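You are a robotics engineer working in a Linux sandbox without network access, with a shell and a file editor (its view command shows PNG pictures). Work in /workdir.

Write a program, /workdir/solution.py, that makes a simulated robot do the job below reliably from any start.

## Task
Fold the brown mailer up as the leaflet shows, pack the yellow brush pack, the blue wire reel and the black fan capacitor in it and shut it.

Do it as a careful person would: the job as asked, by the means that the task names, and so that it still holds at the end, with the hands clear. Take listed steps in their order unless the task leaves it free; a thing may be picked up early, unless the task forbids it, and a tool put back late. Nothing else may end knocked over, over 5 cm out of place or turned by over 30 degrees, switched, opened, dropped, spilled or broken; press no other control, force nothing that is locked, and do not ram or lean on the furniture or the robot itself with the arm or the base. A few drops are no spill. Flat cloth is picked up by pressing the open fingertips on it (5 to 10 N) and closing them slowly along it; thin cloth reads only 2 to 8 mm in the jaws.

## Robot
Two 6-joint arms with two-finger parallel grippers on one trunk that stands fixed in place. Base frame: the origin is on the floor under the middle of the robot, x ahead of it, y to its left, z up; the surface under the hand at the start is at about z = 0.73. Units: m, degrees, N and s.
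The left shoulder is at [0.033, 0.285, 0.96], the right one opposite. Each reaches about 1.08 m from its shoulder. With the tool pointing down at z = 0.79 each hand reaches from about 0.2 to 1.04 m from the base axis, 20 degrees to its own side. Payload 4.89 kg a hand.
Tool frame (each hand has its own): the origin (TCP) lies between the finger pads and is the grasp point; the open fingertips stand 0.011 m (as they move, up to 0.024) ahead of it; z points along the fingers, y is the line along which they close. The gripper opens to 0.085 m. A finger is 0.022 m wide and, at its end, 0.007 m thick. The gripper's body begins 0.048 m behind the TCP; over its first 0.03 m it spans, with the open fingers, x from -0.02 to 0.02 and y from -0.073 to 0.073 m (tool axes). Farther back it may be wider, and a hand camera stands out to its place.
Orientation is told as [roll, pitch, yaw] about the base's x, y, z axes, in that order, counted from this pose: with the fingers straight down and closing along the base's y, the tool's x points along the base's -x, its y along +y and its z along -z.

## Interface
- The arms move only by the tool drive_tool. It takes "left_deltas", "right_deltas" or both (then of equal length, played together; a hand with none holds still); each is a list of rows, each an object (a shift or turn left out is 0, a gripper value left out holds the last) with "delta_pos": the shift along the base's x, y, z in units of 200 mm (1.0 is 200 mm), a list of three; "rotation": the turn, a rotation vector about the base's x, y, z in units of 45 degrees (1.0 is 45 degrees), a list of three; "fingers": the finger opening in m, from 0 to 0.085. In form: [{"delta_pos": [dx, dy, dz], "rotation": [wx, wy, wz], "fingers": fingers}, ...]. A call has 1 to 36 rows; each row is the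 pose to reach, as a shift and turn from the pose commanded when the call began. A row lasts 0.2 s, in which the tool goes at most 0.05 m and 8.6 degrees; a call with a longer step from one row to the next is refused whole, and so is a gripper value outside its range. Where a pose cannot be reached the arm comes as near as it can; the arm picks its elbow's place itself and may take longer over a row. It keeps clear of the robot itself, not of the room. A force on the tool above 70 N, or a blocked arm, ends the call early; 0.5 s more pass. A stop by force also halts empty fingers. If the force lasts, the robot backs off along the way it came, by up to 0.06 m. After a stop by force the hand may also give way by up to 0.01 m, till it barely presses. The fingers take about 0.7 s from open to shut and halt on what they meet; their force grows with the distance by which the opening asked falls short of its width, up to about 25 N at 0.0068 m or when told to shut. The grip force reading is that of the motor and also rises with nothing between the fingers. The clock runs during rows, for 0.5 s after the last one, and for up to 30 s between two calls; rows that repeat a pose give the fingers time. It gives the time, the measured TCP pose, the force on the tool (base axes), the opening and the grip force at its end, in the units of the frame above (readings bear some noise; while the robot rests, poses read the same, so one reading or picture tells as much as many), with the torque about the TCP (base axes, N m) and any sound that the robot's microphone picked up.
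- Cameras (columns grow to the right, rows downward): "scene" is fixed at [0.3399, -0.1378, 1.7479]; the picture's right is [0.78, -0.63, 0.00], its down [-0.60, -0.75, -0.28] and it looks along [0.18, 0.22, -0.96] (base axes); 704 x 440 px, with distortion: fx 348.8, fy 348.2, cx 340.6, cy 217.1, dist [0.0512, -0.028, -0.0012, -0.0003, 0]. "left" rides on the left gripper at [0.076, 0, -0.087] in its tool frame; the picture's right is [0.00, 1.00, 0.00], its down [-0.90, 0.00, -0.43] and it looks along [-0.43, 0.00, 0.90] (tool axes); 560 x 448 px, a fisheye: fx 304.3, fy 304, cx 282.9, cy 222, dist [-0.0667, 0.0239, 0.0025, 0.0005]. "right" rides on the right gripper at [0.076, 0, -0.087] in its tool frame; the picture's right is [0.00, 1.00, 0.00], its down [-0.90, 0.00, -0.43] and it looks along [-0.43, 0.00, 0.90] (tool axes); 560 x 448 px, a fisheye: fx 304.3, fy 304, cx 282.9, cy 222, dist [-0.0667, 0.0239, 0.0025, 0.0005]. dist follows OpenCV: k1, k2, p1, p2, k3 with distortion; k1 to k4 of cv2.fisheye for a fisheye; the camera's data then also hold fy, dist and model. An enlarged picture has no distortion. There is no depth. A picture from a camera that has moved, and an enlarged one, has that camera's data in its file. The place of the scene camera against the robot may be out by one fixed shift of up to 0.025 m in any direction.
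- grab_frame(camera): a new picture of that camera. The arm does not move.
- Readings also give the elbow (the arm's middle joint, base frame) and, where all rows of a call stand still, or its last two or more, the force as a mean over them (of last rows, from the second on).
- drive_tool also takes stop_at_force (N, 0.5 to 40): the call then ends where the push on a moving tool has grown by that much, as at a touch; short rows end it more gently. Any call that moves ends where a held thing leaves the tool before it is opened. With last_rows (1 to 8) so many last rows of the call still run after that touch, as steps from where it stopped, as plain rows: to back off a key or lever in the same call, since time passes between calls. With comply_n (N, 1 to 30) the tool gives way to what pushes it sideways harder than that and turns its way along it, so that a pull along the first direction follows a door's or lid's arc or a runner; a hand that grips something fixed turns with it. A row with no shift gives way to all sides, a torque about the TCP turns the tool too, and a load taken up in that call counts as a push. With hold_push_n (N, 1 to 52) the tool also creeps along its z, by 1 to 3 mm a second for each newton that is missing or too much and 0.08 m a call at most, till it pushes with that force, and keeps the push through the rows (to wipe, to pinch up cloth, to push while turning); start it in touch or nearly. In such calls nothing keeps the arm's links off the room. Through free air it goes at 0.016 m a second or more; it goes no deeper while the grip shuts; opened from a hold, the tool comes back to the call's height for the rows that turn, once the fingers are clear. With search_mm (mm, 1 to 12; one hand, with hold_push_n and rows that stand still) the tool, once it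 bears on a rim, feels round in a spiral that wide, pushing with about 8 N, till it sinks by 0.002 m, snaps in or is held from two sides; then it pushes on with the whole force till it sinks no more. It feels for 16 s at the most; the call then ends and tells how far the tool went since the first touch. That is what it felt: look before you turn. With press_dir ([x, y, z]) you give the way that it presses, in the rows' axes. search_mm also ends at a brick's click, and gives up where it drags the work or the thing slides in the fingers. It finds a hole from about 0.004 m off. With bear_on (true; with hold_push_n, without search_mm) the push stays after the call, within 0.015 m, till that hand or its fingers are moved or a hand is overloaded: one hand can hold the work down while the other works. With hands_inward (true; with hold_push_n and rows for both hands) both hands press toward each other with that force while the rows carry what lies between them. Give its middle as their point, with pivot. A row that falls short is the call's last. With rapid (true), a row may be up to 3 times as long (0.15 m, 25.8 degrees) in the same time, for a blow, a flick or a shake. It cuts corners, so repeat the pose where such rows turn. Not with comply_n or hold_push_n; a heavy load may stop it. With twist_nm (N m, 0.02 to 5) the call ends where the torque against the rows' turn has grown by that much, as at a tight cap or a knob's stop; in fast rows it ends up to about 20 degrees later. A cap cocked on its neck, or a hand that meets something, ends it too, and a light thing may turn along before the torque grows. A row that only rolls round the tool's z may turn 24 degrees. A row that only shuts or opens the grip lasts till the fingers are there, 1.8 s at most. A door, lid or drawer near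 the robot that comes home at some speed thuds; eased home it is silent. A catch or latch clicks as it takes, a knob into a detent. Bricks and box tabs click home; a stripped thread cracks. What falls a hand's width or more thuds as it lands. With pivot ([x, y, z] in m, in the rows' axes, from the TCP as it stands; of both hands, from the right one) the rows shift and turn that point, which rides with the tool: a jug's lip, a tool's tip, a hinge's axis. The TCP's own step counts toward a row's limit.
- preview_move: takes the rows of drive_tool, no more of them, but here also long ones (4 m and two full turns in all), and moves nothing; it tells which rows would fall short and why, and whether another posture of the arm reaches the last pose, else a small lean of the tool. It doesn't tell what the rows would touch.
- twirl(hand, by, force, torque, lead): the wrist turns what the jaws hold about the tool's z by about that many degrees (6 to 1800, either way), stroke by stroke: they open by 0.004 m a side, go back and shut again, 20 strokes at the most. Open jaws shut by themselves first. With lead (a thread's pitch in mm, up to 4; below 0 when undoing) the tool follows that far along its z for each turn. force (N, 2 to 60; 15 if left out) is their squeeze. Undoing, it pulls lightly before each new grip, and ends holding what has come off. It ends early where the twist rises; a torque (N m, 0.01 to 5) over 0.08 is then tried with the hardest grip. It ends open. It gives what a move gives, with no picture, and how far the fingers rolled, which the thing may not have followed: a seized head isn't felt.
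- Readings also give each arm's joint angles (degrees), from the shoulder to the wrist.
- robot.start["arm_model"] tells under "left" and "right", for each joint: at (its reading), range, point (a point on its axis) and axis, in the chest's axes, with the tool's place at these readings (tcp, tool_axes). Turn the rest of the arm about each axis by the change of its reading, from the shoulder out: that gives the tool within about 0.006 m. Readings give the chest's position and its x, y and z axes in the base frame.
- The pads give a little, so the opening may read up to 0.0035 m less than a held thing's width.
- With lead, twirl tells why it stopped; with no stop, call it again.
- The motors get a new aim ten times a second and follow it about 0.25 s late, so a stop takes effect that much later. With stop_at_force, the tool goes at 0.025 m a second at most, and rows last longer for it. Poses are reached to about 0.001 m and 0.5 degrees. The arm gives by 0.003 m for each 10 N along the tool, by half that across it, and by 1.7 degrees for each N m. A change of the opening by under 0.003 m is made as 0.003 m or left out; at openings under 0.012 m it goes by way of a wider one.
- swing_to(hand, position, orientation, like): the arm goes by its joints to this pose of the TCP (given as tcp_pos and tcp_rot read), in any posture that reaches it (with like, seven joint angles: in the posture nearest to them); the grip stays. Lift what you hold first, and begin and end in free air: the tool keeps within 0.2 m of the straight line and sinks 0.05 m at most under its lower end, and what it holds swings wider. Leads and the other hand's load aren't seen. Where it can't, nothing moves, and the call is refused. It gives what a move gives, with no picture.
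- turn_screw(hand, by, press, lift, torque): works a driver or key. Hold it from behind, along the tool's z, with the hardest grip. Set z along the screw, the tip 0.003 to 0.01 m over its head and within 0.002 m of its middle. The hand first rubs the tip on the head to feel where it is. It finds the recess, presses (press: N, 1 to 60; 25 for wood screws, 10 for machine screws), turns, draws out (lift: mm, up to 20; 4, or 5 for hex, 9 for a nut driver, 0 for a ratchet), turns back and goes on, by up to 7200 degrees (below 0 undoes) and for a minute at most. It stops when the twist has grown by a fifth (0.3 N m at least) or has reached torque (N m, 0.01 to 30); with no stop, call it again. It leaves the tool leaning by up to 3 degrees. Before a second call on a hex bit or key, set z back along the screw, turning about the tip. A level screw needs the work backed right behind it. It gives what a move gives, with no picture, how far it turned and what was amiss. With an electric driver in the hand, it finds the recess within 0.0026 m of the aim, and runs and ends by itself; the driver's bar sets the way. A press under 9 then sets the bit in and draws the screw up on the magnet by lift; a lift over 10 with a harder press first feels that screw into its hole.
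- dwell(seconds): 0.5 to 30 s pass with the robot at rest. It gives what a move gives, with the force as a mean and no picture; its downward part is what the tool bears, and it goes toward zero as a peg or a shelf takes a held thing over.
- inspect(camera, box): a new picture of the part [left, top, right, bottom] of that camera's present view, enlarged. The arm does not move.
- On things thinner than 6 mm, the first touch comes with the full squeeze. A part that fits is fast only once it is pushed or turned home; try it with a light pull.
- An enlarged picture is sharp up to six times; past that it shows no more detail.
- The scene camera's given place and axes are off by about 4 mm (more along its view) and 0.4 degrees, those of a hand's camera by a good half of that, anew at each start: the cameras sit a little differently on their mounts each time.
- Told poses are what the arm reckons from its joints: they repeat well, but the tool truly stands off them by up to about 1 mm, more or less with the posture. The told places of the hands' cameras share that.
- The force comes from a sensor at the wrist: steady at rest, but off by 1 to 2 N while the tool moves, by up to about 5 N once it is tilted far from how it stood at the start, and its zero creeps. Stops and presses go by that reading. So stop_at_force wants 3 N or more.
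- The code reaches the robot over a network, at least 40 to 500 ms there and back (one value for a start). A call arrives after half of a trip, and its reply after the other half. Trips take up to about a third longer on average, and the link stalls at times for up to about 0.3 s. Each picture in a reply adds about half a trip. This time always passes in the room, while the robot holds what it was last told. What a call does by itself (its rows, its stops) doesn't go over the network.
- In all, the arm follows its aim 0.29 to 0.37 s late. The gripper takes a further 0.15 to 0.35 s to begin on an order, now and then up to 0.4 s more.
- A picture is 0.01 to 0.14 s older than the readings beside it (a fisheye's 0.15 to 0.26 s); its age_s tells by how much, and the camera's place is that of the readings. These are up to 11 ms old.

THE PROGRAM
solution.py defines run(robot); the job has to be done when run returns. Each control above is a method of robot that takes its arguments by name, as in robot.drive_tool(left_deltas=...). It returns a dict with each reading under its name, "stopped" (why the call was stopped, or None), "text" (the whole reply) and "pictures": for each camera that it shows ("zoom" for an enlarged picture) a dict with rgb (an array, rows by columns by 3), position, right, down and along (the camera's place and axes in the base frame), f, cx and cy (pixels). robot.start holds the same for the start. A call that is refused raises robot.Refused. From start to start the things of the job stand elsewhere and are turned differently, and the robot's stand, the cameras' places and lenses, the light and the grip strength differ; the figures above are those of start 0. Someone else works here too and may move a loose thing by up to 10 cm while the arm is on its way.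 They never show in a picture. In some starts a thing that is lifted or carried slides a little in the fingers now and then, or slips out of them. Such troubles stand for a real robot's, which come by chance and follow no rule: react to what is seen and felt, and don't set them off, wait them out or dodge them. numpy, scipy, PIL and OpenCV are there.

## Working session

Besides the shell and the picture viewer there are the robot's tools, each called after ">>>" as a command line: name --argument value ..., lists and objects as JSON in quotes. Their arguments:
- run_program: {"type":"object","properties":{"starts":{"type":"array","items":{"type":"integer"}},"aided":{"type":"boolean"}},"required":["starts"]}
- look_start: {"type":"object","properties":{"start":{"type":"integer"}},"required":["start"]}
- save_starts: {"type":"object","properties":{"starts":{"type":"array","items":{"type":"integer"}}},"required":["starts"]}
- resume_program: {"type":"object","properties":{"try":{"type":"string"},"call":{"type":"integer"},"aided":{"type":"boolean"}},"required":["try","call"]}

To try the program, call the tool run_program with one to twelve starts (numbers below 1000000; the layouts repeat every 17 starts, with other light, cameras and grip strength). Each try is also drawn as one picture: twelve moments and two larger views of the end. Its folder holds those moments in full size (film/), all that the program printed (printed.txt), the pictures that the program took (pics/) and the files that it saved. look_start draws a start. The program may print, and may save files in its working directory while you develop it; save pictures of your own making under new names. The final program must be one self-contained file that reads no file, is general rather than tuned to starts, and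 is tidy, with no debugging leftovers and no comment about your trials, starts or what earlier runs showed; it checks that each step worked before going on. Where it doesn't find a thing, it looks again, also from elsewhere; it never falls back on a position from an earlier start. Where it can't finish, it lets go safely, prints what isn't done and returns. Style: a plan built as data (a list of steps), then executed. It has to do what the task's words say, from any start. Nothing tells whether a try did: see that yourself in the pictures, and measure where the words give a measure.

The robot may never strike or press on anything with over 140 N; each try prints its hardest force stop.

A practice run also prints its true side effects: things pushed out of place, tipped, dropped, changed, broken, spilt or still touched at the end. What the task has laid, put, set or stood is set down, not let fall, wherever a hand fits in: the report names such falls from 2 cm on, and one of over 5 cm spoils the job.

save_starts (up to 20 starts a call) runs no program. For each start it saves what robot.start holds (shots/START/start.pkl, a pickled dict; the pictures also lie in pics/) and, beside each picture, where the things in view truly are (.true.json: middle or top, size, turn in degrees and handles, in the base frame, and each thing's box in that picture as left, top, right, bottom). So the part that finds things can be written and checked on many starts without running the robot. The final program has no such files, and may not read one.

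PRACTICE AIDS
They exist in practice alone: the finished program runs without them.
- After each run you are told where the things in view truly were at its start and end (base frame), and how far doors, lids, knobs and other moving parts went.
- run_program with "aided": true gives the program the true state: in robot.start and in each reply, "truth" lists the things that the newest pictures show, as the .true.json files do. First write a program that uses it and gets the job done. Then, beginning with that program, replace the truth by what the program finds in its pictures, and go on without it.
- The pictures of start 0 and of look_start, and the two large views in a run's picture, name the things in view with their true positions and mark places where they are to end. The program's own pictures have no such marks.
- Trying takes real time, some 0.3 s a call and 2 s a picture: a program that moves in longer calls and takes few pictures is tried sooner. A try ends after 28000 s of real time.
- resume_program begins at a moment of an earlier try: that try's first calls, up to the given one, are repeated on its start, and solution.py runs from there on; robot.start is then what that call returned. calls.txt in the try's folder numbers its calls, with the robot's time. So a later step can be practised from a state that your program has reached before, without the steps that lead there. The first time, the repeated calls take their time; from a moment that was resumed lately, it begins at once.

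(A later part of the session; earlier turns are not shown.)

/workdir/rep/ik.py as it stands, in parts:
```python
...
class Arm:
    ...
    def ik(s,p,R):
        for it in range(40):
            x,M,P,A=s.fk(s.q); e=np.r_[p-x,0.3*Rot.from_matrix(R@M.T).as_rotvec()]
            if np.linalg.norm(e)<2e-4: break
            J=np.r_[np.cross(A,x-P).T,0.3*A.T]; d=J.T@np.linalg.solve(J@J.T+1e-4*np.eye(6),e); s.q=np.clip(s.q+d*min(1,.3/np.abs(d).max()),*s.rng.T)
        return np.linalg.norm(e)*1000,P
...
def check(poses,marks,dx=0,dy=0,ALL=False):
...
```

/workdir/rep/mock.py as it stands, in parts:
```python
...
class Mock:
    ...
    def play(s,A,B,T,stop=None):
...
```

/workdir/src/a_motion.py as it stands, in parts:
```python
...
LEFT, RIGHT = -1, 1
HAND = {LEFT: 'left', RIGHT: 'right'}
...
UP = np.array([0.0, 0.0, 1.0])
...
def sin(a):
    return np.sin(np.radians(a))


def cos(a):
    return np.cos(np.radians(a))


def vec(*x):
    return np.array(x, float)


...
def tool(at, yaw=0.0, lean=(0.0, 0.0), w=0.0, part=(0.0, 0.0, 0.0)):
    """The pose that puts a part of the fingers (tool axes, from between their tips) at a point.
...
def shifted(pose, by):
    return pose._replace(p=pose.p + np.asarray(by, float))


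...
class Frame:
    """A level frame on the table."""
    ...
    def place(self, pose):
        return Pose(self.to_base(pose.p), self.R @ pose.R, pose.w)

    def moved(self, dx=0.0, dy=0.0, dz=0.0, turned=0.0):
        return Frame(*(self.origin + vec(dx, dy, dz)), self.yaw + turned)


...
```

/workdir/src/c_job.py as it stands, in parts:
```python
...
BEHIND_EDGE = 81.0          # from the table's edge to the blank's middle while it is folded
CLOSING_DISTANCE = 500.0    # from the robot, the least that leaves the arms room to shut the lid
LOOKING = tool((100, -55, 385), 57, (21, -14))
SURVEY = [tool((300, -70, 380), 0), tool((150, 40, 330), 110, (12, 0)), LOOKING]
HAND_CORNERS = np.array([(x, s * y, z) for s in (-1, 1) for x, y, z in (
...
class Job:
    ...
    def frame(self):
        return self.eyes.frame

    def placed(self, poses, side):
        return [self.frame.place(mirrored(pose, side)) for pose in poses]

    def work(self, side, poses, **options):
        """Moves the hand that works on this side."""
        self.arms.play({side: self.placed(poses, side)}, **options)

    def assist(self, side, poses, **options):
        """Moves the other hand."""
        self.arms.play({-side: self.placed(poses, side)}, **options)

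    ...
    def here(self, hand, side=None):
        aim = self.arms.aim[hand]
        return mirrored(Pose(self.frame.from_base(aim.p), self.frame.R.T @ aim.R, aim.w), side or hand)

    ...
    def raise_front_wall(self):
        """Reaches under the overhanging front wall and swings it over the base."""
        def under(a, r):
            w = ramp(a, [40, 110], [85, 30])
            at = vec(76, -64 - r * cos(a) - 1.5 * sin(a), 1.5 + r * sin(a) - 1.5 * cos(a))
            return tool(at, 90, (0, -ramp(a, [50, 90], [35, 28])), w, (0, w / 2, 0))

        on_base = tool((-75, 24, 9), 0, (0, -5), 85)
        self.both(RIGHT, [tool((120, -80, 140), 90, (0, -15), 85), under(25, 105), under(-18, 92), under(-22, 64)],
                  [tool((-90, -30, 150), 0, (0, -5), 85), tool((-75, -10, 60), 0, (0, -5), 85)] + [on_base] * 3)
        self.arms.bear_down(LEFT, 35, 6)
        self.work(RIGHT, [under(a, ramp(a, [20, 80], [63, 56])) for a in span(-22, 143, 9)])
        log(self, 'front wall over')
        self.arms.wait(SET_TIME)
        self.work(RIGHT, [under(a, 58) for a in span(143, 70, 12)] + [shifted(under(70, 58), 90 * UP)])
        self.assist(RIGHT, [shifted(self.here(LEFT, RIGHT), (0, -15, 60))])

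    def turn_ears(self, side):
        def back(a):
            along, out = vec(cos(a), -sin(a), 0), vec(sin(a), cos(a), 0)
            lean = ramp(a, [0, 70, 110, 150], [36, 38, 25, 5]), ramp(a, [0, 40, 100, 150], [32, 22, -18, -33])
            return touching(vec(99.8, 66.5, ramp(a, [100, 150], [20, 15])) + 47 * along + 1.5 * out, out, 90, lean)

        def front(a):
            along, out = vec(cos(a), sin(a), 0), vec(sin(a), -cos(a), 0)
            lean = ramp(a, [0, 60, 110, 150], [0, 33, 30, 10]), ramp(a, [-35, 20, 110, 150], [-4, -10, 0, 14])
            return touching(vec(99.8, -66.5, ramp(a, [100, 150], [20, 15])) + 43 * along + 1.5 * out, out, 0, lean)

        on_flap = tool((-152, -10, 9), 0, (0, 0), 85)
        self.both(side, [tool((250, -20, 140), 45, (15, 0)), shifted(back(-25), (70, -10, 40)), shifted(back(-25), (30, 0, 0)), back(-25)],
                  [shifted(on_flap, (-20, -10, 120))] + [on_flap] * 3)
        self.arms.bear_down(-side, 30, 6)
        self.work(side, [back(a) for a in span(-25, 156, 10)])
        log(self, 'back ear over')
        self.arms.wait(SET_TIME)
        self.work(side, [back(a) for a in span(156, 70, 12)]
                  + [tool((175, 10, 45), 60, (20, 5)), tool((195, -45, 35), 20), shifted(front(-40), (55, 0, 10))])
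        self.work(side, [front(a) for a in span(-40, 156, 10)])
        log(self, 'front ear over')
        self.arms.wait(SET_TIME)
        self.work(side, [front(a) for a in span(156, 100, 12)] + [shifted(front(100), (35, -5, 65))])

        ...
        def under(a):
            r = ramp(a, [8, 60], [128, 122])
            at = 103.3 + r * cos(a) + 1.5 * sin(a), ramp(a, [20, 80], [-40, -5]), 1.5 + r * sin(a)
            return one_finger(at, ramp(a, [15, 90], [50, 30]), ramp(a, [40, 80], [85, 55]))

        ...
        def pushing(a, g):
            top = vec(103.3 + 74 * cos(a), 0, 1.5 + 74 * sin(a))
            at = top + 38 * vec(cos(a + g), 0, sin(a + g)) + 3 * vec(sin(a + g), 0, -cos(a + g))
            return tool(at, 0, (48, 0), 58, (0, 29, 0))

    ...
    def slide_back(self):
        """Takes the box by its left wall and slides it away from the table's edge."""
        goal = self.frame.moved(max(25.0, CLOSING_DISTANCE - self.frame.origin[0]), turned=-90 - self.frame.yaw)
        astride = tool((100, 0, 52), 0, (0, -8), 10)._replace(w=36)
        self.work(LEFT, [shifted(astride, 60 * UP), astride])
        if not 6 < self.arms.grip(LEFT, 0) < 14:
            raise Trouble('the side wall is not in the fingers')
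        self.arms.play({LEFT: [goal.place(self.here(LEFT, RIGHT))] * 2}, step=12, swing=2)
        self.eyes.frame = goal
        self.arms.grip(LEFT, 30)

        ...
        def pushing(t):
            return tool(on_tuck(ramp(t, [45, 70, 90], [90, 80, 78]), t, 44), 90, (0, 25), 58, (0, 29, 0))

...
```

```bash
            hover = grasp.place(self.holding(item, 0, 0, 100, wide))
            rise = max(0.0, self.arms.aim[side].p[2] - hover.p[2] - 60)
            self.arms.play({side: [shifted(hover, rise * UP)] + [hover] * 3})
            self.seek(item, [self.eyes.view(HAND[side])])
            last, grasp = grasp, self.grasp_frame(item)
            if np.linalg.norm(grasp.origin - last.origin) < 20 and abs(grasp.yaw - last.yaw) < 35:
                break
        self.arms.play({side: [grasp.place(self.holding(item, 0, 0, item.height + 4, wide))] * 3})
        if self.arms.lower(side, item.height + 4) > 4:
            raise Trouble(f'the fingers came down on the {item.name}')
        if abs(self.arms.grip(side, 0) - item.width) > 5:
            raise Trouble(f'the {item.name} is not in the fingers')
        log(self, 'gripped ' + where(self, side))
        return side

    def pack(self, item):
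        """Sets an item on the floor of the box, and pushes it aside to make room for the next."""
        side = self.pick(item)
        u, v = item.set_down
        self.arms.carrying = True
        lifted = shifted(self.here(side, RIGHT), 100 * UP)
        wide_of_lid = side * max(290.0, abs(lifted.p[0]))
        way = [lifted, shifted(lifted, (wide_of_lid - lifted.p[0], 0, 0)), self.holding(item, wide_of_lid, -10, 100, 0)]
        way += [self.holding(item, u, v, 100, 0)] + [self.holding(item, u, v, 30, 0)] * 3
        self.arms.play({side: self.placed(way, RIGHT)}, step=30)
        if abs(self.arms.opening(side) - item.width) > 8:
            raise Trouble(f'the {item.name} slipped out of the fingers')
        left = self.arms.lower(side, 29)
        log(self, f'set down {left:.1f} ' + where(self, side))
        self.arms.carrying = False
        self.arms.grip(side, item.width + 8)
        way = [self.holding(item, u, v, 32, item.width + 8)]
        if item.push:
            def beside(pushed, z):
                return tool((u + np.sign(item.push) * (pushed - item.width / 2 - 14.5), v, z), 0, (0, -12))
            way += [beside(0, 38)] * 4 + [beside(-4, 38), beside(-4, 22), beside(-4, 7.5)]
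            way += [beside(pushed, 7.5) for pushed in span(0, abs(item.push), 6)]
            way += [beside(abs(item.push), 7.5), beside(abs(item.push) - 4, 9), beside(abs(item.push) - 4, 38)]
        self.arms.play({side: self.placed(way + [shifted(way[-1], (0, -10, 90))], RIGHT)}, step=15)

    # The lid ---------------------------------------------------------------------------------

    def hold_side_wall(self, side):
        """One fingertip on the top of this side's wall, clear of where the lid comes down."""
        on_top = tool((101.5, -6, 76), 0, (42, 0), 85, (0, 42.5, 0))
        self.work(side, [shifted(on_top, (50, -25, 80)), shifted(on_top, (5, 0, 15))] + [shifted(on_top, 4 * UP)] * 3)
        self.arms.bear_down(side, 36, 4)

    def leave_side_wall(self, side):
        self.work(side, [shifted(self.here(side), by) for by in ((0, 0, 14), (20, 0, 30), (60, -25, 80))])

    def fold_wing(self, side):
        def behind(a):
            along, out = vec(cos(a), -sin(a), 0), vec(sin(a), cos(a), 0)
            lid_gives = ramp(a, [-30, 0, 40, 90, 130, 160], [0, 0, -12, -4, 10, 17])
            lean = ramp(a, [0, 45, 90, 130, 160], [55, 55, 45, 30, 15]), ramp(a, [0, 45, 90, 130, 160], [12, 0, -15, -32, -38])
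            return touching(vec(92.2, 64 + lid_gives, 142) + 51 * along + 1.5 * out, out, 0, lean)

        self.work(side, [shifted(behind(-25), (70, -90, 60))])
        self.hold_side_wall(-side)
        self.work(side, [shifted(behind(-25), (40, 0, 0))] + [behind(a) for a in span(-25, 152, 10)])
        log(self, 'wing over')
        self.arms.wait(SET_TIME)
        self.work(side, [behind(a) for a in span(152, 75, 12)] + [shifted(behind(75), (50, -40, 30))])
        self.leave_side_wall(-side)

    def fold_tuck(self):
        def pinching(a, w=0.0, out=0.0):
            hinge = vec(0, ramp(a, [0, 60], [64, 94]), ramp(a, [0, 30, 60], [198.5, 198, 195.5]))
            return tool(hinge + (34 + out) * vec(0, -sin(a), cos(a)), 90, (0, -a), w)

        self.work(RIGHT, [tool((150, -20, 350), 70, (15, 0), 70)])
        self.hold_side_wall(LEFT)
        self.work(RIGHT, [pinching(0, 70, 60), pinching(0, 70)] + [pinching(0, w) for w in (50, 30, 10, 0, 0, 0)])
        self.work(RIGHT, [pinching(a) for a in span(0, 80, 7)])
        log(self, 'tuck over')
        self.work(RIGHT, [pinching(a) for a in span(80, 44, 8)] + [pinching(44, 50)] * 4 + [pinching(44, 50, 60)])
        self.leave_side_wall(LEFT)

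    def shut_lid(self):
        """Carries lid and tuck down between the fingers till the tuck is in, then presses it home."""
        def on_lid(a, r, face=1.5):
            return vec(0, 64, 74.6) + r * vec(0, -cos(a), sin(a)) + face * vec(0, sin(a), cos(a))

        def on_tuck(a, t, r):
            return on_lid(a, 124.3, 0) + r * vec(0, -cos(a - t), sin(a - t)) + 1.5 * vec(0, sin(a - t), cos(a - t))

        def pushing(t):
            return tool(on_tuck(ramp(t, [45, 70, 90], [90, 80, 78]), t, 44), 90, (0, 25), 58, (0, 29, 0))

        def cradling(a):
            t = ramp(a, [55, 78], [112, 90])
            back, front = on_lid(a, ramp(t, [90, 110], [90.3, 82.3])), on_tuck(a, t, ramp(t, [90, 110], [44, 40]))
            lean = np.degrees(np.arctan2(front[2] - back[2], back[1] - front[1]))
            return tool((back + front) / 2, 90, (0, lean), np.linalg.norm(back - front))

        def pressing(a, w=85.0, lean=12.0):
            return tool(on_lid(a, 82.3), 90, (0, lean), w, (0, -w / 2, 0))

        self.work(RIGHT, [shifted(pushing(35), (70, -50, 80))])
        self.hold_side_wall(LEFT)
        self.work(RIGHT, [shifted(pushing(35), 30 * UP)] + [pushing(t) for t in span(35, 90, 8)])
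        self.work(RIGHT, [cradling(a) for a in [*span(78, 50, 4), 50, 50, *span(47, 24, 3)]])
        log(self, 'entered')
        entered = cradling(24)
        lean = np.degrees(np.arcsin(-entered.R[1, 2]))
        self.work(RIGHT, [pressing(24, ramp(k, [0, 1], [entered.w, 85]), ramp(k, [0, 1], [lean, 12])) for k in span(0, 1, 0.125)])
        self.work(RIGHT, [pressing(a) for a in span(24, -1, 3)])
        log(self, 'down')
        self.arms.wait(SET_TIME + 3)
        self.work(RIGHT, [shifted(pressing(0), z * UP) for z in (5, 10, 20, 40, 100)])
        self.leave_side_wall(LEFT)
E
cat > src/b_model.py <<'E'


# ---------------------------------------------------------------------------------------------
# The mailer and the things to be packed
# ---------------------------------------------------------------------------------------------

CARD = 3.0
Panel = namedtuple('Panel', 'parent hinge axis outline')
Item = namedtuple('Item', 'name width length height round set_down push')
PACK = Item('yellow brush pack', 40.0, 70.0, 16.0, False, (-26, 8), -36)
REEL = Item('blue wire reel', 52.0, 52.0, 17.0, True, (27, -17), 29)
CAPACITOR = Item('black fan capacitor', 38.0, 55.0, 17.0, False, (3, 21), 0)
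ITEMS = PACK, REEL, CAPACITOR
BOX_BOUNDS = (vec(-105, -66, 0), vec(105, 66, 77)), (vec(-157, 52, 77), vec(157, 78, 270))


def rectangle(u0, u1, v0, v1):
    return [(u0, v0), (u1, v0), (u1, v1), (u0, v1)]


def cut_blank():
    """The panels as they lie flat; a positive turn about a hinge's axis folds the panel inward."""
    ear = [(100.8, 135.2), (135, 132.6), (160.2, 119), (160.2, 71), (156.5, 67.4), (100.8, 67.4)]
    wing = [(93.3, 140), (104, 142), (114, 146), (126, 155), (140, 169), (156.3, 192), (156.3, 233), (93.3, 255)]
    tuck = [(87.8, 261.4), (87.8, 308), (85, 318.5), (77.3, 326.2), (66.8, 329)]
    panels = {}

    def add(name, parent, hinge, axis, outline, flip=(1, 1)):
        flat = np.column_stack([np.array(outline, float) * flip, np.full(len(outline), CARD / 2)])
        panels[name] = Panel(parent, vec(*hinge, CARD / 2), vec(*axis, 0), flat)

    add('base', None, (0, 0), (1, 0), rectangle(-103.3, 103.3, -64, 64))
    add('front wall', 'base', (0, -64), (-1, 0), rectangle(-100.8, 100.8, -137.1, -64))
    add('back wall', 'base', (0, 64), (1, 0), rectangle(-100.8, 100.8, 64, 137.1))
    add('lid', 'back wall', (0, 137.1), (1, 0), rectangle(-93.3, 93.3, 137.1, 261.4))
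    add('tuck', 'lid', (0, 261.4), (1, 0), tuck + [(-u, v) for u, v in reversed(tuck)])
    for s, side in HAND.items():
        add(f'{side} front ear', 'front wall', (s * 99.8, 0), (0, -s), ear, (s, -1))
        add(f'{side} back ear', 'back wall', (s * 99.8, 0), (0, -s), ear, (s, 1))
        add(f'{side} wing', 'lid', (s * 92.2, 0), (0, -s), wing, (s, 1))
        add(f'{side} outer wall', 'base', (s * 103.3, 0), (0, -s), rectangle(103.3, 176.4, -65.5, 65.5), (s, 1))
        add(f'{side} wall top', f'{side} outer wall', (s * 176.4, 0), (0, -s), rectangle(176.4, 183, -61.7, 61.7), (s, 1))
        add(f'{side} inner wall', f'{side} wall top', (s * 183, 0), (0, -s),
            [(183, -61.7), (254.5, -58.6), (254.5, 58.6), (183, 61.7)], (s, 1))
    return panels


PANELS = cut_blank()


def blank_distance(points):
    """How far points of the mailer's frame lie from the flat blank, or a little less."""
    points = np.asarray(points)[:, None, :2]
    return np.linalg.norm(points - np.clip(points, *PANEL_BOUNDS), axis=2).min(axis=1)


PANEL_BOUNDS = [np.array([f(panel.outline[:, :2], axis=0) for panel in PANELS.values()]) for f in (np.min, np.max)]


def outline_of(item):
    """The rim of an item's top face in its own frame."""
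    if item.round:
        rim = [(item.width / 2 * cos(a), item.width / 2 * sin(a)) for a in range(0, 360, 15)]
    else:
        rim = rectangle(-item.width / 2, item.width / 2, -item.length / 2, item.length / 2)
    return np.array([(u, v, item.height) for u, v in rim])
E
cat > src/d_plan.py <<'E'


# ---------------------------------------------------------------------------------------------
# The plan: each step, with the angles that its panels have to rest at afterwards
# ---------------------------------------------------------------------------------------------

Step = namedtuple('Step', 'title action arguments folds packs', defaults=((), {}, None))


def sided(title, action, order, folds):
    return [Step(title.format(HAND[side]), action, (side,), {f'{HAND[side]} {panel}': limits for panel, limits in folds.items()})
            for side in order]


PLAN = [
    Step('find the blank', Job.find_blank),
    Step('survey the table', Job.survey),
    Step("slide the blank to the table's edge", Job.bring_to_edge),
    Step('raise the back wall', Job.raise_back_wall, folds={'back wall': (62, 95)}),
    Step('raise the front wall', Job.raise_front_wall, folds={'front wall': (68, 98)}),
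    *sided('turn in the {} ears', Job.turn_ears, (RIGHT, LEFT), {'front ear': (80, 105), 'back ear': (80, 105)}),
    *sided('raise the {} outer wall', Job.raise_outer_wall, (LEFT, RIGHT), {'outer wall': (28, 60)}),
    *sided('roll down the {} inner wall', Job.roll_inner_wall, (RIGHT, LEFT),
           {'outer wall': (84, 96), 'wall top': (80, 100), 'inner wall': (80, 100)}),
    Step("slide the box back from the table's edge", Job.slide_back),
    *[Step(f'pack the {item.name}', Job.pack, (item,), packs=item) for item in ITEMS],
    *sided('fold the {} wing', Job.fold_wing, (RIGHT, LEFT), {'wing': (86, 112)}),
    Step('fold the tuck', Job.fold_tuck, folds={'tuck': (33, 80)}),
    Step('shut the lid', Job.shut_lid, folds={'lid': (85, 95), 'tuck': (82, 98)}),
]


def carry_out(job, step):
    for attempt in range(3):
        try:
            step.action(job, *step.arguments)
            job.look(step.folds)
            log(job, step.title.upper())
            for panel, (low, high) in step.folds.items():
                if not low <= job.eyes.folds[panel] <= high:
                    raise Trouble(f'the {panel} rests at {job.eyes.folds[panel]:.0f} degrees')
            return True
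        except Trouble as trouble:
            print(f'{step.title}: {trouble}')
            log(job, 'TROUBLE')
            job.let_go()
            job.look(step.folds)
    return False


def run(robot):
    job = Job(robot)
    log(job, 'job')
    for number, step in enumerate(PLAN):
        if not carry_out(job, step):
            print('Not done: ' + '; '.join(step.title for step in PLAN[number:]))
            return
    print('Done.')
E
cat > src/dev.py <<'E'

np.set_printoptions(precision=1, suppress=True, linewidth=200)
SH={'front wall':'F','back wall':'B','lid':'lid','tuck flap':'tuck','left front ear':'lfe','right front ear':'rfe','left back ear':'lbe','right back ear':'rbe','left outer wall':'lo','left wall top':'lt','left inner wall':'li','right outer wall':'ro','right wall top':'rt','right inner wall':'ri','left lid wing':'lw','right lid wing':'rw'}
TRUE_NAME={n:'brown mailer '+n.replace('wing','lid wing').replace('tuck','tuck flap') for n in PANELS}
DEV={'last':{},'heard':0,'looks':[],'truth':[]}
class Tap:
    """keeps the newest truth and all texts"""
    def __init__(s,r): s.r=r; s.start=r.start; s.Refused=r.Refused; s.text=''; s.truth={}; s.n=0
    def __getattr__(s,k):
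        f=getattr(s.r,k)
        def g(**a):
            o=f(**a); s.text+=o['text']+'\n'; s.n+=1; s.clock=o.get('clock',0)
            if k!='grab_frame' or a.get('camera')!='right': s.truth={}
            s.truth.update({t['name']:t for t in o.get('truth') or []}); return o
        return g
def log(job,tag=''):
    arms=job.arms
    if tag=='job':
        arms.robot=job.eyes.robot=Tap(arms.robot); return
    tap=arms.robot; t=tap.truth; m=t.get('brown mailer',{})
    now={v:round(t['brown mailer '+k]['now']) for k,v in SH.items() if 'brown mailer '+k in t}
    s=' '.join(f'{k}={v}' for k,v in now.items() if abs(v-DEV['last'].get(k,0))>1); DEV['last'].update({k:v for k,v in now.items() if abs(v-DEV['last'].get(k,0))>1})
    F=' '.join(f"{'LR'[h>0]}{np.round(job.frame.R.T@arms.force(h)).astype(int)}" for h in HAND if np.linalg.norm(arms.force(h))>2.5).replace('  ',' ').replace('[ ','[')
    e=[f"{'LR'[h>0]}err{job.frame.R.T@(arms.pose(h).p-arms.aim[h].p)}" for h in HAND if np.linalg.norm(arms.pose(h).p-arms.aim[h].p)>2+0.5*np.linalg.norm(arms.force(h))]
    pos=f"{' '.join(str(int(round(x*1000))) for x in m['centre'][:2])} {m.get('yaw'):.0f}" if m else ''
    it=''
    if tag.startswith('PACK') and m:
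        f=Frame(m['centre'][0]*1000,m['centre'][1]*1000,729.4,m['yaw']); it='; '.join(f"{i.name.split()[-1]} {f.from_base(1000*np.array(t[i.name]['centre'])).round()} {t[i.name]['yaw']-m['yaw']:.0f} t{t[i.name]['tilt']}" for i in ITEMS if i.name in t)
    print(f"{arms.reply['clock']:.0f} #{tap.n} {tag}: {s} | {pos} {F} {it}",*e,flush=True)
    extra={l.strip()[:150] for l in tap.text.replace('clock:','\nclock:').split('\n') if l.strip() and not l.startswith(('left_','right_','clock','chest','right joints','left joints','picture','left:','right:'))}
    extra={re.sub(r'; the commanded.*','',x) for x in extra}
    if extra: print('    !',' / '.join(extra)[:400])
    tap.text=''
    if type(tap.r).__name__=='Mock': print('      ',tap.r.report()); tap.r.snap(); tap.r.marks.append((tag,len(tap.r.poses)))
    if tag.isupper() and DEV['looks']:
        import pickle; DEV['looks'][-1]['tag']=tag
        if type(tap.r).__name__!='Mock': pickle.dump(DEV['looks'],open('looks.pkl','wb'))
def where(J,h):
    p=J.arms.pose(h); return f'tip{J.frame.from_base(fingertips(p))} w{p.w:.1f}'
def record(robot,name):
    r=robot.grab_frame(camera=name); p=dict(r['pictures'][name]); p['png']=cv2.imencode('.png',p.pop('rgb'))[1]
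    DEV['looks'].append({'camera':name,'picture':p,'truth':r.get('truth'),'call':robot.n,'clock':r.get('clock'),'tcp':{k:r[k] for k in r if 'tcp' in k or 'width' in k}}); return r
E
cat > src/dev_true.py <<'E'
EDGES=[(569, 61, 392), (683, 56, 556), (474, 119, 344), (552, 105, 400), (530, 81, 352), (611, -4, 496), (591, 105, 436), (696, -85, 464), (588, 27, 412), (672, 56, 496), (639, 30, 460), (701, -71, 552), (596, -42, 388), (702, 20, 512), (655, 59, 512), (581, 77, 348), (696, 23, 508)]
class Eyes:
    def __init__(s,robot):
        s.robot=robot; s.frame=Frame(580,0,730,-90); s.folds=dict.fromkeys(PANELS,0.0); s.spots={}; s.edge_yaw=-90; s.xe=None
    def view(s,name): return {t['name']:t for t in record(s.robot,name)['truth']}
    def edge(s,y): return s.xe
    def follow(s,views,moved=()):
        t={}
        for v in views: t.update(v)
        if 'brown mailer' not in t:
            if not any('mailer' in n for n in t): return False
            print('   (no base in truth)')
        else:
            m=t['brown mailer']; A=[m['yaw']]+[np.degrees(np.arctan2(*(k*np.array(t['brown mailer '+n]['axis'])[1::-1]))) for n,k in(('front wall',-1),('back wall',1)) if 'axis' in t.get('brown mailer '+n,{})]
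            s.frame=Frame(m['centre'][0]*1000,m['centre'][1]*1000,s.frame.origin[2],np.mean([(a+270)%360-270 for a in A]))
        for n in moved: s.folds[n]=np.mean(moved[n])
        s.folds.update({n:t[q]['now'] for n,q in TRUE_NAME.items() if q in t})
        return True
    def find_blank(s,views):
        ok=s.follow(views); f=s.frame
        s.xe=getattr(s.robot.r,'xe',None) if type(s.robot.r).__name__=='Mock' else min(EDGES,key=lambda e:np.hypot(e[0]-f.origin[0],e[1]-f.origin[1]))[2]-4
        return ok
    def calibrate(s,views,z): s.follow(views[-2:]); s.frame=Frame(*s.frame.origin[:2],z,s.frame.yaw)
    def find_edge(s,views): pass
    def find_item(s,item,views):
        for v in views:
            if item.name in v:
                m=v[item.name]; s.spots[item]=Frame(m['centre'][0]*1000,m['centre'][1]*1000,s.frame.origin[2],m['yaw']); return True
        return False
E
cat > mk.sh <<'E'
#!/bin/bash
# ./mk.sh true|dev|final [extra files]
cd /workdir; m=$1; shift
case $m in
 true) cat src/a_motion.py src/b_model.py src/dev_true.py src/c_job.py src/d_plan.py src/dev.py "$@" > solution.py;;
 dev) cat src/a_motion.py src/b_model.py src/b_sight.py src/c_job.py src/d_plan.py src/dev.py src/dev_hook.py "$@" > solution.py;;
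 final) cat src/a_motion.py src/b_model.py src/b_sight.py src/c_job.py src/d_plan.py | grep -v '^\s*log(' > solution.py;;
esac
python3 -m py_compile solution.py
E
cat > rep/h.py <<'E'
import sys,time; sys.path.insert(0,'/workdir/rep')
from mock import Mock
import numpy as np
for f in ('a_motion','b_model','dev_true','c_job','d_plan','dev'): exec(compile(open(f'/workdir/src/{f}.py').read(),f,'exec'))
E
sed -i "s|s.d=d=mujoco.MjData(m); s.items=items|s.d=d=mujoco.MjData(m); s.items=items; s.xe=xe*1000|" rep/mock.py
cat > rep/full.py <<'E'
from h import *
import pickle
r=Mock(c=(0.56,0.03),yaw=-70,mu=0.8,xe=0.449,items={'yellow brush pack':((.60,-.32),(.04,.07,.016),-130),'blue wire reel':((.72,-.26),(.052,.052,.017),0),'black fan capacitor':((.66,.37),(.038,.055,.017),106)})
_r=r.report
r.report=lambda:'; '.join(x for x in _r().split('; ') if re.search(r'palm|body|wrist|sidebox|camera|bracket|link|coupler|follower|gap|table',x))
try: run(r)
finally: pickle.dump((r.poses,r.marks),open('/tmp/poses.pkl','wb'))
E
cd rep; time python3 full.py > /tmp/full.txt 2>&1; python3 - <<'E'
import re
L=open('/tmp/full.txt').read().split('\n')
for l in L:
    l=re.sub(r' *\| gap (100|1000)$','',l)
    if l.strip(): print(l[:200])
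E
```

```text
5 #6 FIND THE BLANK:  | 560 30 -70  
11 #11 table [np.float64(729.3086687143272), np.float64(729.3074092935657)]:  | 560 30 -70 L[0 0 5] R[0 0 5] 
       r outer wall / r padB 1
24 #23 SURVEY THE TABLE:  | 560 30 -70  
34 #30 dragged [-30. -30. -20.]:  | 525 -6 -93  
       r outer wall / r padB 9
44 #37 dragged [4.7 5.6 2.9]:  | 532 2 -89  
       r outer wall / r padB 3
45 #40 SLIDE THE BLANK TO THE TABLE'S EDGE:  | 532 2 -89  
52 #42 seesaw: F=-5 B=-2 | 528 2 -89 L[0 -2 3] 
       front wall / l padA 1
63 #46 creased: F=0 B=22 | 533 3 -88 L[-1 3 24] 
       r linkA / tuck flap 6
73 #50 back wall over: B=138 lid=16 tuck=2 lbe=-3 rbe=-3 | 533 3 -88 L[0 0 22] 
       base / l back ear 30
86 #55 RAISE THE BACK WALL: B=77 lid=1 lbe=-1 rbe=-1 | 533 3 -88  
       r padwB / tuck flap 0
95 #58 front wall over: F=139 B=74 lfe=-5 rfe=-5 | 533 3 -88 L[0 1 35] R[0 -6 9] 
       base / r front ear 58 | gap 63
106 #64 RAISE THE FRONT WALL: F=83 B=71 lfe=-1 rfe=-1 | 532 3 -88  
       l outer wall / l padA 9 | gap 0
116 #67 back ear over: B=82 rbe=156 | 532 3 -88 L[0 0 28] 
       r back ear / r followerA 2; r lid wing / r sidebox 3; r back ear / r padB 2
131 #70 front ear over: F=85 B=76 rfe=155 rbe=94 | 532 3 -88 L[0 0 29] 
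       r front ear / r linkA 1; r followerA / r front ear 3
141 #75 TURN IN THE RIGHT EARS: F=80 B=74 rfe=93 | 532 3 -88  
       r followerA / r front ear 1
152 #79 back ear over: F=92 B=53 rfe=113 lbe=153 | 524 -3 -89 L[-2 -2 -2] R[8 4 39] 
       r followerA / r front ear 2; r couplerA / r front ear 30; r back ear / r linkA 4; l back ear / l followerB 2; l couplerB / l front ear 11; front wall / l couplerB 21
167 #82 front ear over: F=79 B=70 lfe=154 rfe=120 lbe=92 rbe=102 | 532 -12 -93 L[-2 1 1] R[3 -2 28] 
       r couplerA / r front ear 30; front wall / l couplerB 6; l couplerB / l front ear 12; l front ear / l linkB 3; l followerB / l front ear 24; r back ear / r linkA 20; base / r padA 4
177 #87 TURN IN THE LEFT EARS: F=77 lfe=92 rfe=93 rbe=94 | 532 -9 -94  
       r couplerA / r front ear 1; r back ear / r linkA 11; l followerB / l front ear 1
183 #90 tilted tip[ 40.  -42.7  81.4] w2.8: F=90 B=68 | 537 -9 -94  
       front wall / r padB 7
191 #94 outer wall up: lo=90 lt=8 li=7 | 533 -10 -94 R[0 1 11] 
       l front ear / l outer wall 2 | gap 41
198 #99 RAISE THE LEFT OUTER WALL: F=84 lo=46 lt=1 li=1 | 533 -9 -94  
       l inner wall / l padA 2 | gap 52
205 #102 tilted tip[-40.1 -42.7  81.4] w2.8: F=90 | 538 -9 -94  
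       front wall / l padB 6
213 #107 outer wall up: lo=44 ro=90 rt=8 ri=7 | 534 -9 -94 L[1 1 13] 
       r front ear / r outer wall 2 | gap 41
221 #112 RAISE THE RIGHT OUTER WALL: F=84 ro=46 rt=1 ri=1 | 534 -9 -94  
       r inner wall / r padB 2 | gap 52
229 #117 back wall held 23 2.2: B=87 lo=42 | 534 -9 -94 L[0 -3 11] 
       l back ear / l padB 12
234 #118 pushed: tuck=0 lbe=98 ro=91 rt=70 ri=10 | 534 -5 -95 L[0 -1 10] R[4 0 3] 
       r followerA / r inner wall 1; r back ear / r outer wall 7
237 #119 rolled: rfe=89 rbe=91 ro=89 rt=90 ri=58 | 535 -6 -95 L[0 -3 10] R[-2 0 5] 
       r back ear / r inner wall 1
241 #121 squeezed tip[98.7  0.4 11. ] w9.2: B=89 lbe=94 rbe=89 ri=90 | 536 -7 -94 L[0 -2 9] 
    ! sound: click
       r linkB / r outer wall 1; r inner wall / r padwA 4 | gap 86
250 #126 seated tip[ 98.4 -10.   75.6] w0.0: B=85 lbe=92 | 536 -7 -94 R[0 0 27] 
       r padB / r wall top 4 | gap 84
254 #130 ROLL DOWN THE RIGHT INNER WALL:  | 536 -7 -94  
       r back ear / r wall top 1
265 #135 pushed: lo=88 lt=64 li=16 | 535 -17 -94 L[0 0 4] R[5 0 18] 
       l followerB / l inner wall 19; l inner wall / l padB 3
268 #136 rolled: lfe=89 lbe=89 lt=93 li=64 | 535 -16 -94 L[3 0 5] R[4 0 18] 
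       l back ear / l wall top 6 | gap 94
273 #138 squeezed tip[-96.1  -0.1  11. ] w9.2: lo=90 lt=90 li=90 | 535 -12 -94 L[7 0 0] R[-2 0 18] 
    ! sound: click
       l inner wall / l padwB 3 | gap 81
280 #143 seated tip[-98.2 -10.   75.1] w0.1:  | 535 -12 -94 L[0 0 26] 
       l front ear / l wall top 1 | gap 74
284 #147 ROLL DOWN THE LEFT INNER WALL:  | 535 -12 -94  
       l back ear / l wall top 1
293 #154 SLIDE THE BOX BACK FROM THE TABLE'S EDGE:  | 560 -12 -90  
       l inner wall / l padwB 2
302 #159 gripped tip[308.8  41.5   4.4] w39.8:  | 560 -12 -90  
       r padB / yellow brush pack 10
311 #161 set down 1.9 tip[-26.    9.    7.4] w39.8:  | 560 -12 -90 R[0 0 6] 
       base / yellow brush pack 2 | gap 19
321 #166 PACK THE YELLOW BRUSH PACK:  | 560 -12 -90  pack [-61.  10.  11.] -6 t0; reel [248. 161.   8.] 90 t0; capacitor [-382.   99.    8.] 196 t0
       r followerA / yellow brush pack 1 | gap 21
329 #171 gripped tip[247.9 161.6   4.4] w51.9:  | 560 -12 -90  
       blue wire reel / r padB 10
338 #173 set down 1.8 tip[ 27.  -16.    7.2] w51.9:  | 560 -12 -90 R[0 0 6] 
       base / blue wire reel 3 | gap 73
348 #178 PACK THE BLUE WIRE REEL:  | 560 -12 -90  pack [-61.  10.  11.] -6 t0; reel [ 56. -15.  11.] 94 t0; capacitor [-382.  100.    8.] 196 t0
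       blue wire reel / r followerB 1 | gap 57
357 #183 gripped tip[-382.3  100.5    4.4] w37.8:  | 560 -12 -90  
       black fan capacitor / l padB 10
365 #185 set down 1.9 tip[ 3.  22.   7.4] w37.8:  | 560 -12 -90 L[0 0 6] 
       base / black fan capacitor 3 | gap 43
371 #190 PACK THE BLACK FAN CAPACITOR:  | 560 -12 -90  pack [-61.  10.  11.] -6 t0; reel [ 56. -15.  11.] 94 t0; capacitor [ 3. 21. 11.] 180 t0
       black fan capacitor / l padB 9 | gap 42
387 #199 wing over: lid=-2 rw=150 | 559 -12 -90 L[-2 0 32] 
       r back ear / r wall top 1
399 #205 FOLD THE RIGHT WING: lid=0 rw=89 | 560 -11 -90  
       l back ear / l inner wall 1
415 #214 wing over: lid=-2 lw=151 | 559 -11 -90 R[2 0 32] 
       base / black fan capacitor 0
426 #220 FOLD THE LEFT WING: lid=0 lw=89 | 560 -12 -90  
       r front ear / r inner wall 1
442 #230 tuck over: lid=-5 tuck=90 | 560 -12 -90 L[-1 0 32] R[0 -2 2] 
       base / black fan capacitor 0
449 #235 FOLD THE TUCK: lid=0 tuck=49 | 560 -11 -90  
       l back ear / l inner wall 1
466 #244 entered: B=89 lid=66 tuck=109 | 560 -11 -90 L[-2 0 33] R[0 -2 3] 
       l inner wall / l lid wing 1 | gap 89
471 #246 down: B=91 lid=91 tuck=88 | 560 -11 -90 L[-2 0 33] 
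       base / black fan capacitor 0 | gap 73
484 #252 SHUT THE LID:  | 560 -10 -90  
       base / blue wire reel 0 | gap 76
Done.
real	1m34.867s
user	1m34.832s
sys	0m0.108s
```

```bash
cd /workdir && python3 - <<'E'
s=open('src/c_job.py').read()
s=s.replace("        on_flap = tool((-152, -10, 9), 0, (0, 0), 85)\n","""        other_ears_in = self.eyes.folds[f'{HAND[-side]} back ear'] > 45
        on_flap = tool((-152, -8, 9), -90, (0, 0), 85) if other_ears_in else tool((-150, -12, 9), 0, (0, 0), 85)
""")
s=s.replace("[shifted(under(70, 58), 90 * UP)])\n        self.assist(RIGHT, [shifted(self.here(LEFT, RIGHT), (0, -15, 60))])",
"[shifted(under(70, 58), (u, 0, 90)) for u in (0, 90)])\n        self.assist(RIGHT, [shifted(self.here(LEFT, RIGHT), by) for by in ((0, -20, 90), (-60, -30, 150))])")
s=s.replace("LOOKING = tool((100, -55, 385), 57, (21, -14))","LOOKING = tool((125, -60, 385), 60, (23, -13))\nASIDE = tool((300, -50, 330))")
s=s.replace("            self.arms.play({side: [shifted(hover, rise * UP)] + [hover] * 3})","            self.arms.play({side: [shifted(hover, rise * UP)] + [hover] * 3, -side: self.placed([ASIDE], -side)})")
s=s.replace("SURVEY = [tool((300, -70, 380), 0)","SURVEY = [tool((300, -70, 380))")
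open('src/c_job.py','w').write(s)
E
cd rep; sed -i "s/_r().split('; ') if re.search/('; '+_r().replace(' | ','; | ')).split('; ') if re.search/" full.py; python3 full.py > /tmp/full.txt 2>&1; grep -B1 -E "palm|body|wrist|sidebox|camera|bracket|coupler|table$|gap [0-4]?[0-9]$" /tmp/full.txt | cut -c1-170; tail -1 /tmp/full.txt
cat > t4.py <<'E'
import ik,pickle,sys
poses,marks=pickle.load(open('/tmp/poses.pkl','rb'))
k=[i for i,(t,n) in enumerate(marks) if t.startswith('SLIDE THE BOX')][0]; j=[i for i,(t,n) in enumerate(marks) if t.startswith('SLIDE THE BLANK')][0]
for x,y in ((421,65),(425,0),(633,20),(628,-20),(590,60),(541,-75)):
    print(x,y); a=marks[j][1]; ik.check(poses[a:],[(t,n-a) for t,n in marks[j+1:k]],(x-532)/1000,y/1000)
    a=marks[k+3][1]; ik.check(poses[a:],[(t,n-a) for t,n in marks[k+4:] if n>a],(max(500,x+25)-560)/1000,y/1000)
E
python3 t4.py | cut -c1-190
```

```text
116 #67 back ear over: B=82 rbe=156 | 532 3 -88 L[0 0 29] 
       r back ear / r followerA 2; r lid wing / r sidebox 2; | gap 100
--
190 #93 outer wall up: B=70 lo=90 lt=8 li=7 | 533 3 -89 R[0 1 11] 
       | gap 41
--
213 #106 outer wall up: lo=44 ro=90 rt=8 ri=7 | 534 4 -88 L[1 1 13] 
       | gap 41
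--
    ! sound: click
       | gap 0
Done.
421 65
front wall over  arms 168 | l err0 elb 126..135 j5 71..92 j6 -46..24 step12 body163 z145 | r err0 elb 120..137 j5 78..119 j6 -52..-37 step12 body19 z122
RAISE THE FRONT WALL arms 168 | l err0 elb 123..135 j5 67..92 j6 -57..23 step10 body175 z145 | r err0 elb 117..142 j5 74..113 j6 -56..-35 step12 body113 z192
back ear over    arms 231 | l err0 elb 106..152 j5 53..100 j6 -113..-59 step16 body71 z130 | r err0 elb 119..126 j5 75..90 j6 -66..-40 step7 body182 z147
front ear over   arms 231 | l err0 elb 131..158 j5 53..100 j6 -103..22 step17 body67 z145 | r err0 elb 126..126 j5 90..90 j6 -64..-64 step0 body182 z147
425 0
front wall over  arms 169 | l err0 elb 123..128 j5 75..93 j6 -33..31 step11 body166 z145 | r err0 elb 124..147 j5 75..116 j6 -60..-46 step15 body16 z122
RAISE THE FRONT WALL arms 169 | l err0 elb 121..129 j5 71..93 j6 -43..30 step9 body179 z145 | r err0 elb 120..150 j5 70..110 j6 -66..-46 step15 body108 z192
front ear over   arms 231 | l err0 elb 125..152 j5 52..104 j6 -90..32 step15 body70 z145 | r err0 elb 132..132 j5 90..90 j6 -72..-72 step0 body181 z147
tilted tip[ 40.  -42.7  81.4] w2.8 arms 339 | l err0 elb 124..152 j5 48..67 j6 -42..-40 step11 body125 z148 | r err0 elb 109..126 j5 73..90 j6 -64..-47 step7 body179 z204
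outer wall up    arms 180 | l err0 elb 134..153 j5 44..61 j6 -35..17 step6 body125 z148 | r err0 elb 109..126 j5 81..90 j6 -64..-56 step7 body183 z203
633 20
front wall over  arms 167 | l err0 elb 97..106 j5 72..92 j6 -42..20 step10 body356 z145 | r err0 elb 102..127 j5 74..107 j6 -70..-52 step14 body106 z122
RAISE THE FRONT WALL arms 167 | l err0 elb 97..106 j5 69..92 j6 -51..20 step9 body356 z145 | r err0 elb 98..125 j5 69..104 j6 -75..-49 step12 body209 z192
entered          arms 245 | l err0 elb 98..111 j5 48..68 j6 -52..-5 step6 body357 z144 | r err927 elb 2..164 j5 71..106 j6 -74..-53 step162 body55 z-87
down             arms 227 | l err0 elb 107..107 j5 48..48 j6 -5..-5 step0 body357 z144 | r err895 elb 145..164 j5 83..106 j6 -65..-61 step4 body55 z190
SHUT THE LID     arms 230 | l err0 elb 98..111 j5 48..68 j6 -53..-5 step6 body357 z144 | r err1252 elb 2..164 j5 -125..85 j6 -100..-9 step144 body114 z260
628 -20
front wall over  arms 168 | l err0 elb 93..104 j5 74..92 j6 -37..24 step9 body354 z145 | r err0 elb 105..132 j5 72..105 j6 -74..-57 step15 body99 z122
RAISE THE FRONT WALL arms 168 | l err0 elb 93..104 j5 70..92 j6 -46..23 step8 body354 z145 | r err0 elb 100..129 j5 68..102 j6 -79..-54 step12 body203 z192
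entered          arms 245 | l err0 elb 96..111 j5 48..70 j6 -48..0 step6 body358 z144 | r err78 elb 2..107 j5 70..104 j6 -76..-58 step17 body269 z239
590 60
front wall over  arms 166 | l err0 elb 107..114 j5 71..92 j6 -47..18 step10 body316 z145 | r err0 elb 105..126 j5 75..111 j6 -64..-46 step13 body75 z122
RAISE THE FRONT WALL arms 166 | l err0 elb 107..114 j5 68..91 j6 -56..17 step9 body316 z145 | r err0 elb 101..126 j5 71..107 j6 -69..-43 step11 body181 z192
entered          arms 245 | l err0 elb 104..118 j5 49..67 j6 -57..-11 step7 body312 z144 | r err148 elb 2..102 j5 72..108 j6 -70..-48 step16 body246 z239
541 -75
front wall over  arms 169 | l err0 elb 100..110 j5 77..93 j6 -28..32 step9 body274 z145 | r err0 elb 117..148 j5 71..105 j6 -78..-64 step18 body29 z122
RAISE THE FRONT WALL arms 169 | l err0 elb 101..111 j5 74..93 j6 -36..31 step8 body280 z145 | r err0 elb 112..145 j5 66..101 j6 -84..-62 step16 body141 z192
```

```bash
cd /workdir && grep -n -B3 "gap 0" /tmp/full.txt | cut -c1-150; cat > rep/t9.py <<'E'
from h import *
import ik
def on_lid(a, r, face=1.5): return vec(0, 64, 74.6) + r * vec(0, -cos(a), sin(a)) + face * vec(0, sin(a), cos(a))
def on_tuck(a, t, r): return on_lid(a, 124.3, 0) + r * vec(0, -cos(a - t), sin(a - t)) + 1.5 * vec(0, sin(a - t), cos(a - t))
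for lu,lv in((0,25),(0,18),(15,25),(15,18),(25,25)):
  out=[]
  for x,y in((600,0),(637,0),(637,-30),(660,0),(680,0)):
    f=Frame(x,y,729.4,-90); A=ik.Arm('right'); 
    for l in (0,.3,.6,1):
        p=f.place(shifted(tool(on_tuck(90,35,44),90,(lu*l,lv*l),58,(0,29,0)),30*UP)); e,_=A.ik(p.p/1000,p.R)
    out.append(f'{x},{y}: e{e:.0f} elb{np.degrees(A.q[2]):.0f}')
  print(lu,lv,*out,sep=' | ')
E
cd rep; python3 t9.py
```

```text
65-       | gap 94
66-273 #137 squeezed tip[-95.7  -0.2  10.9] w9.2: rfe=89 rbe=89 lo=90 lt=90 li=90 | 535 0 -89 L[7 0 0] R[-2 1 18] 
67-    ! sound: click
68:       | gap 0
0 | 25 | 600,0: e0 elb31 | 637,0: e18 elb2 | 637,-30: e0 elb20 | 660,0: e741 elb2 | 680,0: e840 elb2
0 | 18 | 600,0: e0 elb42 | 637,0: e0 elb28 | 637,-30: e0 elb35 | 660,0: e0 elb14 | 680,0: e129 elb2
15 | 25 | 600,0: e0 elb46 | 637,0: e0 elb33 | 637,-30: e0 elb38 | 660,0: e0 elb21 | 680,0: e44 elb2
15 | 18 | 600,0: e0 elb55 | 637,0: e0 elb45 | 637,-30: e0 elb49 | 660,0: e0 elb37 | 680,0: e0 elb28
25 | 25 | 600,0: e0 elb54 | 637,0: e0 elb43 | 637,-30: e0 elb47 | 660,0: e0 elb35 | 680,0: e0 elb25
```

```bash
cd /workdir && python3 - <<'E'
s=open('src/c_job.py').read()
s=s.replace("CLOSING_DISTANCE = 500.0    # from the robot, the least that leaves the arms room to shut the lid","CLOSING_RANGE = 500, 610    # the distances from the robot at which the arms best reach the lid")
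s=s.replace("        goal = self.frame.moved(max(25.0, CLOSING_DISTANCE - self.frame.origin[0]), turned=-90 - self.frame.yaw)\n",
"        x = self.frame.origin[0]\n        goal = self.frame.moved(max(0.0, np.clip(x + 40, *CLOSING_RANGE) - x), turned=-90 - self.frame.yaw)\n")
a=s.index("    def fold_tuck"); t=s[a:]
t=t.replace("self.work(RIGHT","self.work(side").replace("side_wall(LEFT)","side_wall(-side)")
t=t.replace("        self.work(side, [tool((150, -20, 350)","        side = self.nearer_side()\n        self.work(side, [tool((150, -20, 350)")
t=t.replace("        self.work(side, [shifted(pushing(35), (70, -50, 80))])","        side = self.nearer_side()\n        self.work(side, [shifted(pushing(35), (70, -50, 80))])")
t=t.replace("90, (0, 25), 58","90, (0, 18), 58").replace("[90.3, 82.3]","[97, 82.3]")
s=s[:a]+"    def nearer_side(self):\n        return LEFT if self.frame.origin[1] > 0 else RIGHT\n\n"+t
open('src/c_job.py','w').write(s)
s=open('src/dev.py').read()
s=s.replace("class Tap:","""_print=print
def print(*a,**k):
    if 'Mock' in globals(): return _print(*a)
    with open('log.txt','a') as f: _print(*a,file=f)
    if isinstance(a[0],str) and re.match(r'Done|Not done|[a-z][^#]*: ',a[0]): _print(*a)
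class Tap:""")
open('src/dev.py','w').write(s)
E
cd rep; sed -i 's/c=(0.56,0.03)/c=(0.56,0.05)/; s/(.60,-.32)/(.60,-.26)/' full.py; python3 full.py > /tmp/full.txt 2>&1; tail -12 /tmp/full.txt | cut -c1-150; cd ..; ./mk.sh true; git add -A >/dev/null; git commit -qm "full plan with true eyes"
```

```text
394 #217 SLIDE THE BOX BACK FROM THE TABLE'S EDGE:  | 603 -237 -90  
       | gap 100
pack the yellow brush pack: a move did not reach its end (overload)
401 #222 TROUBLE:  | 603 -237 -90 R[9 2 71] 
       r followerA / r outer wall 75; | gap 100
pack the yellow brush pack: a move did not reach its end (overload)
410 #229 TROUBLE:  | 603 -237 -90 R[9 3 71] 
       r followerA / r outer wall 75; | gap 100
pack the yellow brush pack: a move did not reach its end (overload)
418 #236 TROUBLE:  | 603 -237 -90 R[9 3 71] 
       r followerA / r outer wall 75; | gap 100
Not done: pack the yellow brush pack; pack the blue wire reel; pack the black fan capacitor; fold the right wing; fold the left wing; fold the tuck; s
bash: git: command not found
bash: git: command not found
```

```bash
cd /workdir && grep -v "^ *| gap" /tmp/full.txt | head -48 | cut -c1-150
```

```text
5 #6 FIND THE BLANK:  | 560 50 -70  
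11 #11 table [np.float64(729.3086692369692), np.float64(729.3073969679349)]:  | 560 50 -70 L[0 0 5] R[0 0 5] 
24 #23 SURVEY THE TABLE:  | 560 50 -70  
35 #30 dragged [-30.  -0. -20.]:  | 525 50 -93  
44 #37 dragged [4.7 0.2 2.7]:  | 532 50 -89  
45 #40 SLIDE THE BLANK TO THE TABLE'S EDGE:  | 532 50 -89  
52 #42 seesaw: F=-5 B=-2 | 528 50 -89 L[0 -3 3] 
63 #46 creased: F=0 B=23 | 533 51 -89 L[-1 3 24] 
       r linkA / tuck flap 7; | gap 100
73 #50 back wall over: B=138 lid=16 tuck=2 lbe=-3 rbe=-3 | 532 51 -89 L[0 0 22] 
86 #55 RAISE THE BACK WALL: B=77 lid=1 lbe=-1 rbe=-1 | 532 51 -89  
95 #58 front wall over: F=139 B=74 lfe=-5 rfe=-5 | 532 51 -89 L[0 1 35] R[0 -6 9] 
107 #64 RAISE THE FRONT WALL: F=83 B=71 lfe=-1 rfe=-1 | 532 51 -89  
117 #67 back ear over: B=82 rbe=156 | 532 51 -89 L[0 0 29] 
       r back ear / r followerA 2; r lid wing / r sidebox 3; | gap 100
132 #70 front ear over: F=85 B=77 rfe=155 rbe=94 | 532 51 -89 L[0 0 29] 
       r front ear / r linkA 1; r followerA / r front ear 3; | gap 100
142 #75 TURN IN THE RIGHT EARS: F=80 B=75 rfe=93 | 531 51 -89  
       r followerA / r front ear 1; | gap 100
152 #78 back ear over: B=83 lbe=156 | 531 51 -89 R[0 0 29] 
       l back ear / l followerB 2; | gap 100
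167 #81 front ear over: F=85 B=77 lfe=156 lbe=93 | 532 51 -89 R[0 0 28] 
       l front ear / l linkB 3; l followerB / l front ear 3; | gap 100
177 #86 TURN IN THE LEFT EARS: F=80 B=75 lfe=93 | 532 51 -89  
       l followerB / l front ear 0; | gap 100
183 #89 tilted tip[ 40.  -42.7  81.4] w2.8: F=90 B=72 | 536 51 -89  
190 #93 outer wall up: B=70 lo=90 lt=8 li=7 | 533 50 -89 R[0 1 11] 
198 #98 RAISE THE LEFT OUTER WALL: F=84 lo=46 lt=1 li=1 | 533 51 -89  
204 #101 tilted tip[-40.1 -42.7  81.4] w2.8: F=90 | 537 51 -89  
213 #106 outer wall up: B=68 lo=44 ro=90 rt=8 ri=7 | 533 51 -88 L[1 1 13] 
221 #111 RAISE THE RIGHT OUTER WALL: F=84 ro=46 rt=1 ri=1 | 533 51 -89  
229 #116 back wall held 22 2.2: B=87 | 533 51 -89 L[0 -3 11] 
234 #117 pushed: lbe=99 lo=42 ro=91 rt=70 ri=10 | 534 55 -90 L[0 -1 10] R[3 0 3] 
       r followerA / r inner wall 1; | gap 100
237 #118 rolled: rfe=89 rbe=90 ro=89 rt=91 ri=58 | 534 54 -90 L[0 -3 10] R[-2 0 5] 
241 #120 squeezed tip[98.7  0.4 11. ] w9.2: B=89 lbe=96 ri=90 | 535 53 -89 L[0 -2 9] 
    ! sound: click
       r linkB / r outer wall 1; | gap 85
250 #125 seated tip[ 98.3 -10.   75.6] w0.0: B=85 lbe=93 | 535 53 -89 R[0 0 27] 
254 #129 ROLL DOWN THE RIGHT INNER WALL:  | 535 53 -89  
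265 #134 pushed: lo=33 lt=-1 | 552 -112 -84  
       l followerB / l inner wall 20; | gap 100
269 #135 rolled: li=-1 | 553 -121 -83  
273 #137 squeezed tip[-100.    -0.    11.2] w0.0: lo=30 | 555 -151 -84  
       l followerB / l inner wall 1; l couplerB / l inner wall 2; | gap 78
roll down the left inner wall: the left hand found nothing to press on
282 #144 TROUBLE:  | 555 -151 -84  
298 #153 pushed: lo=50 li=-37 | 566 -232 -83  
```

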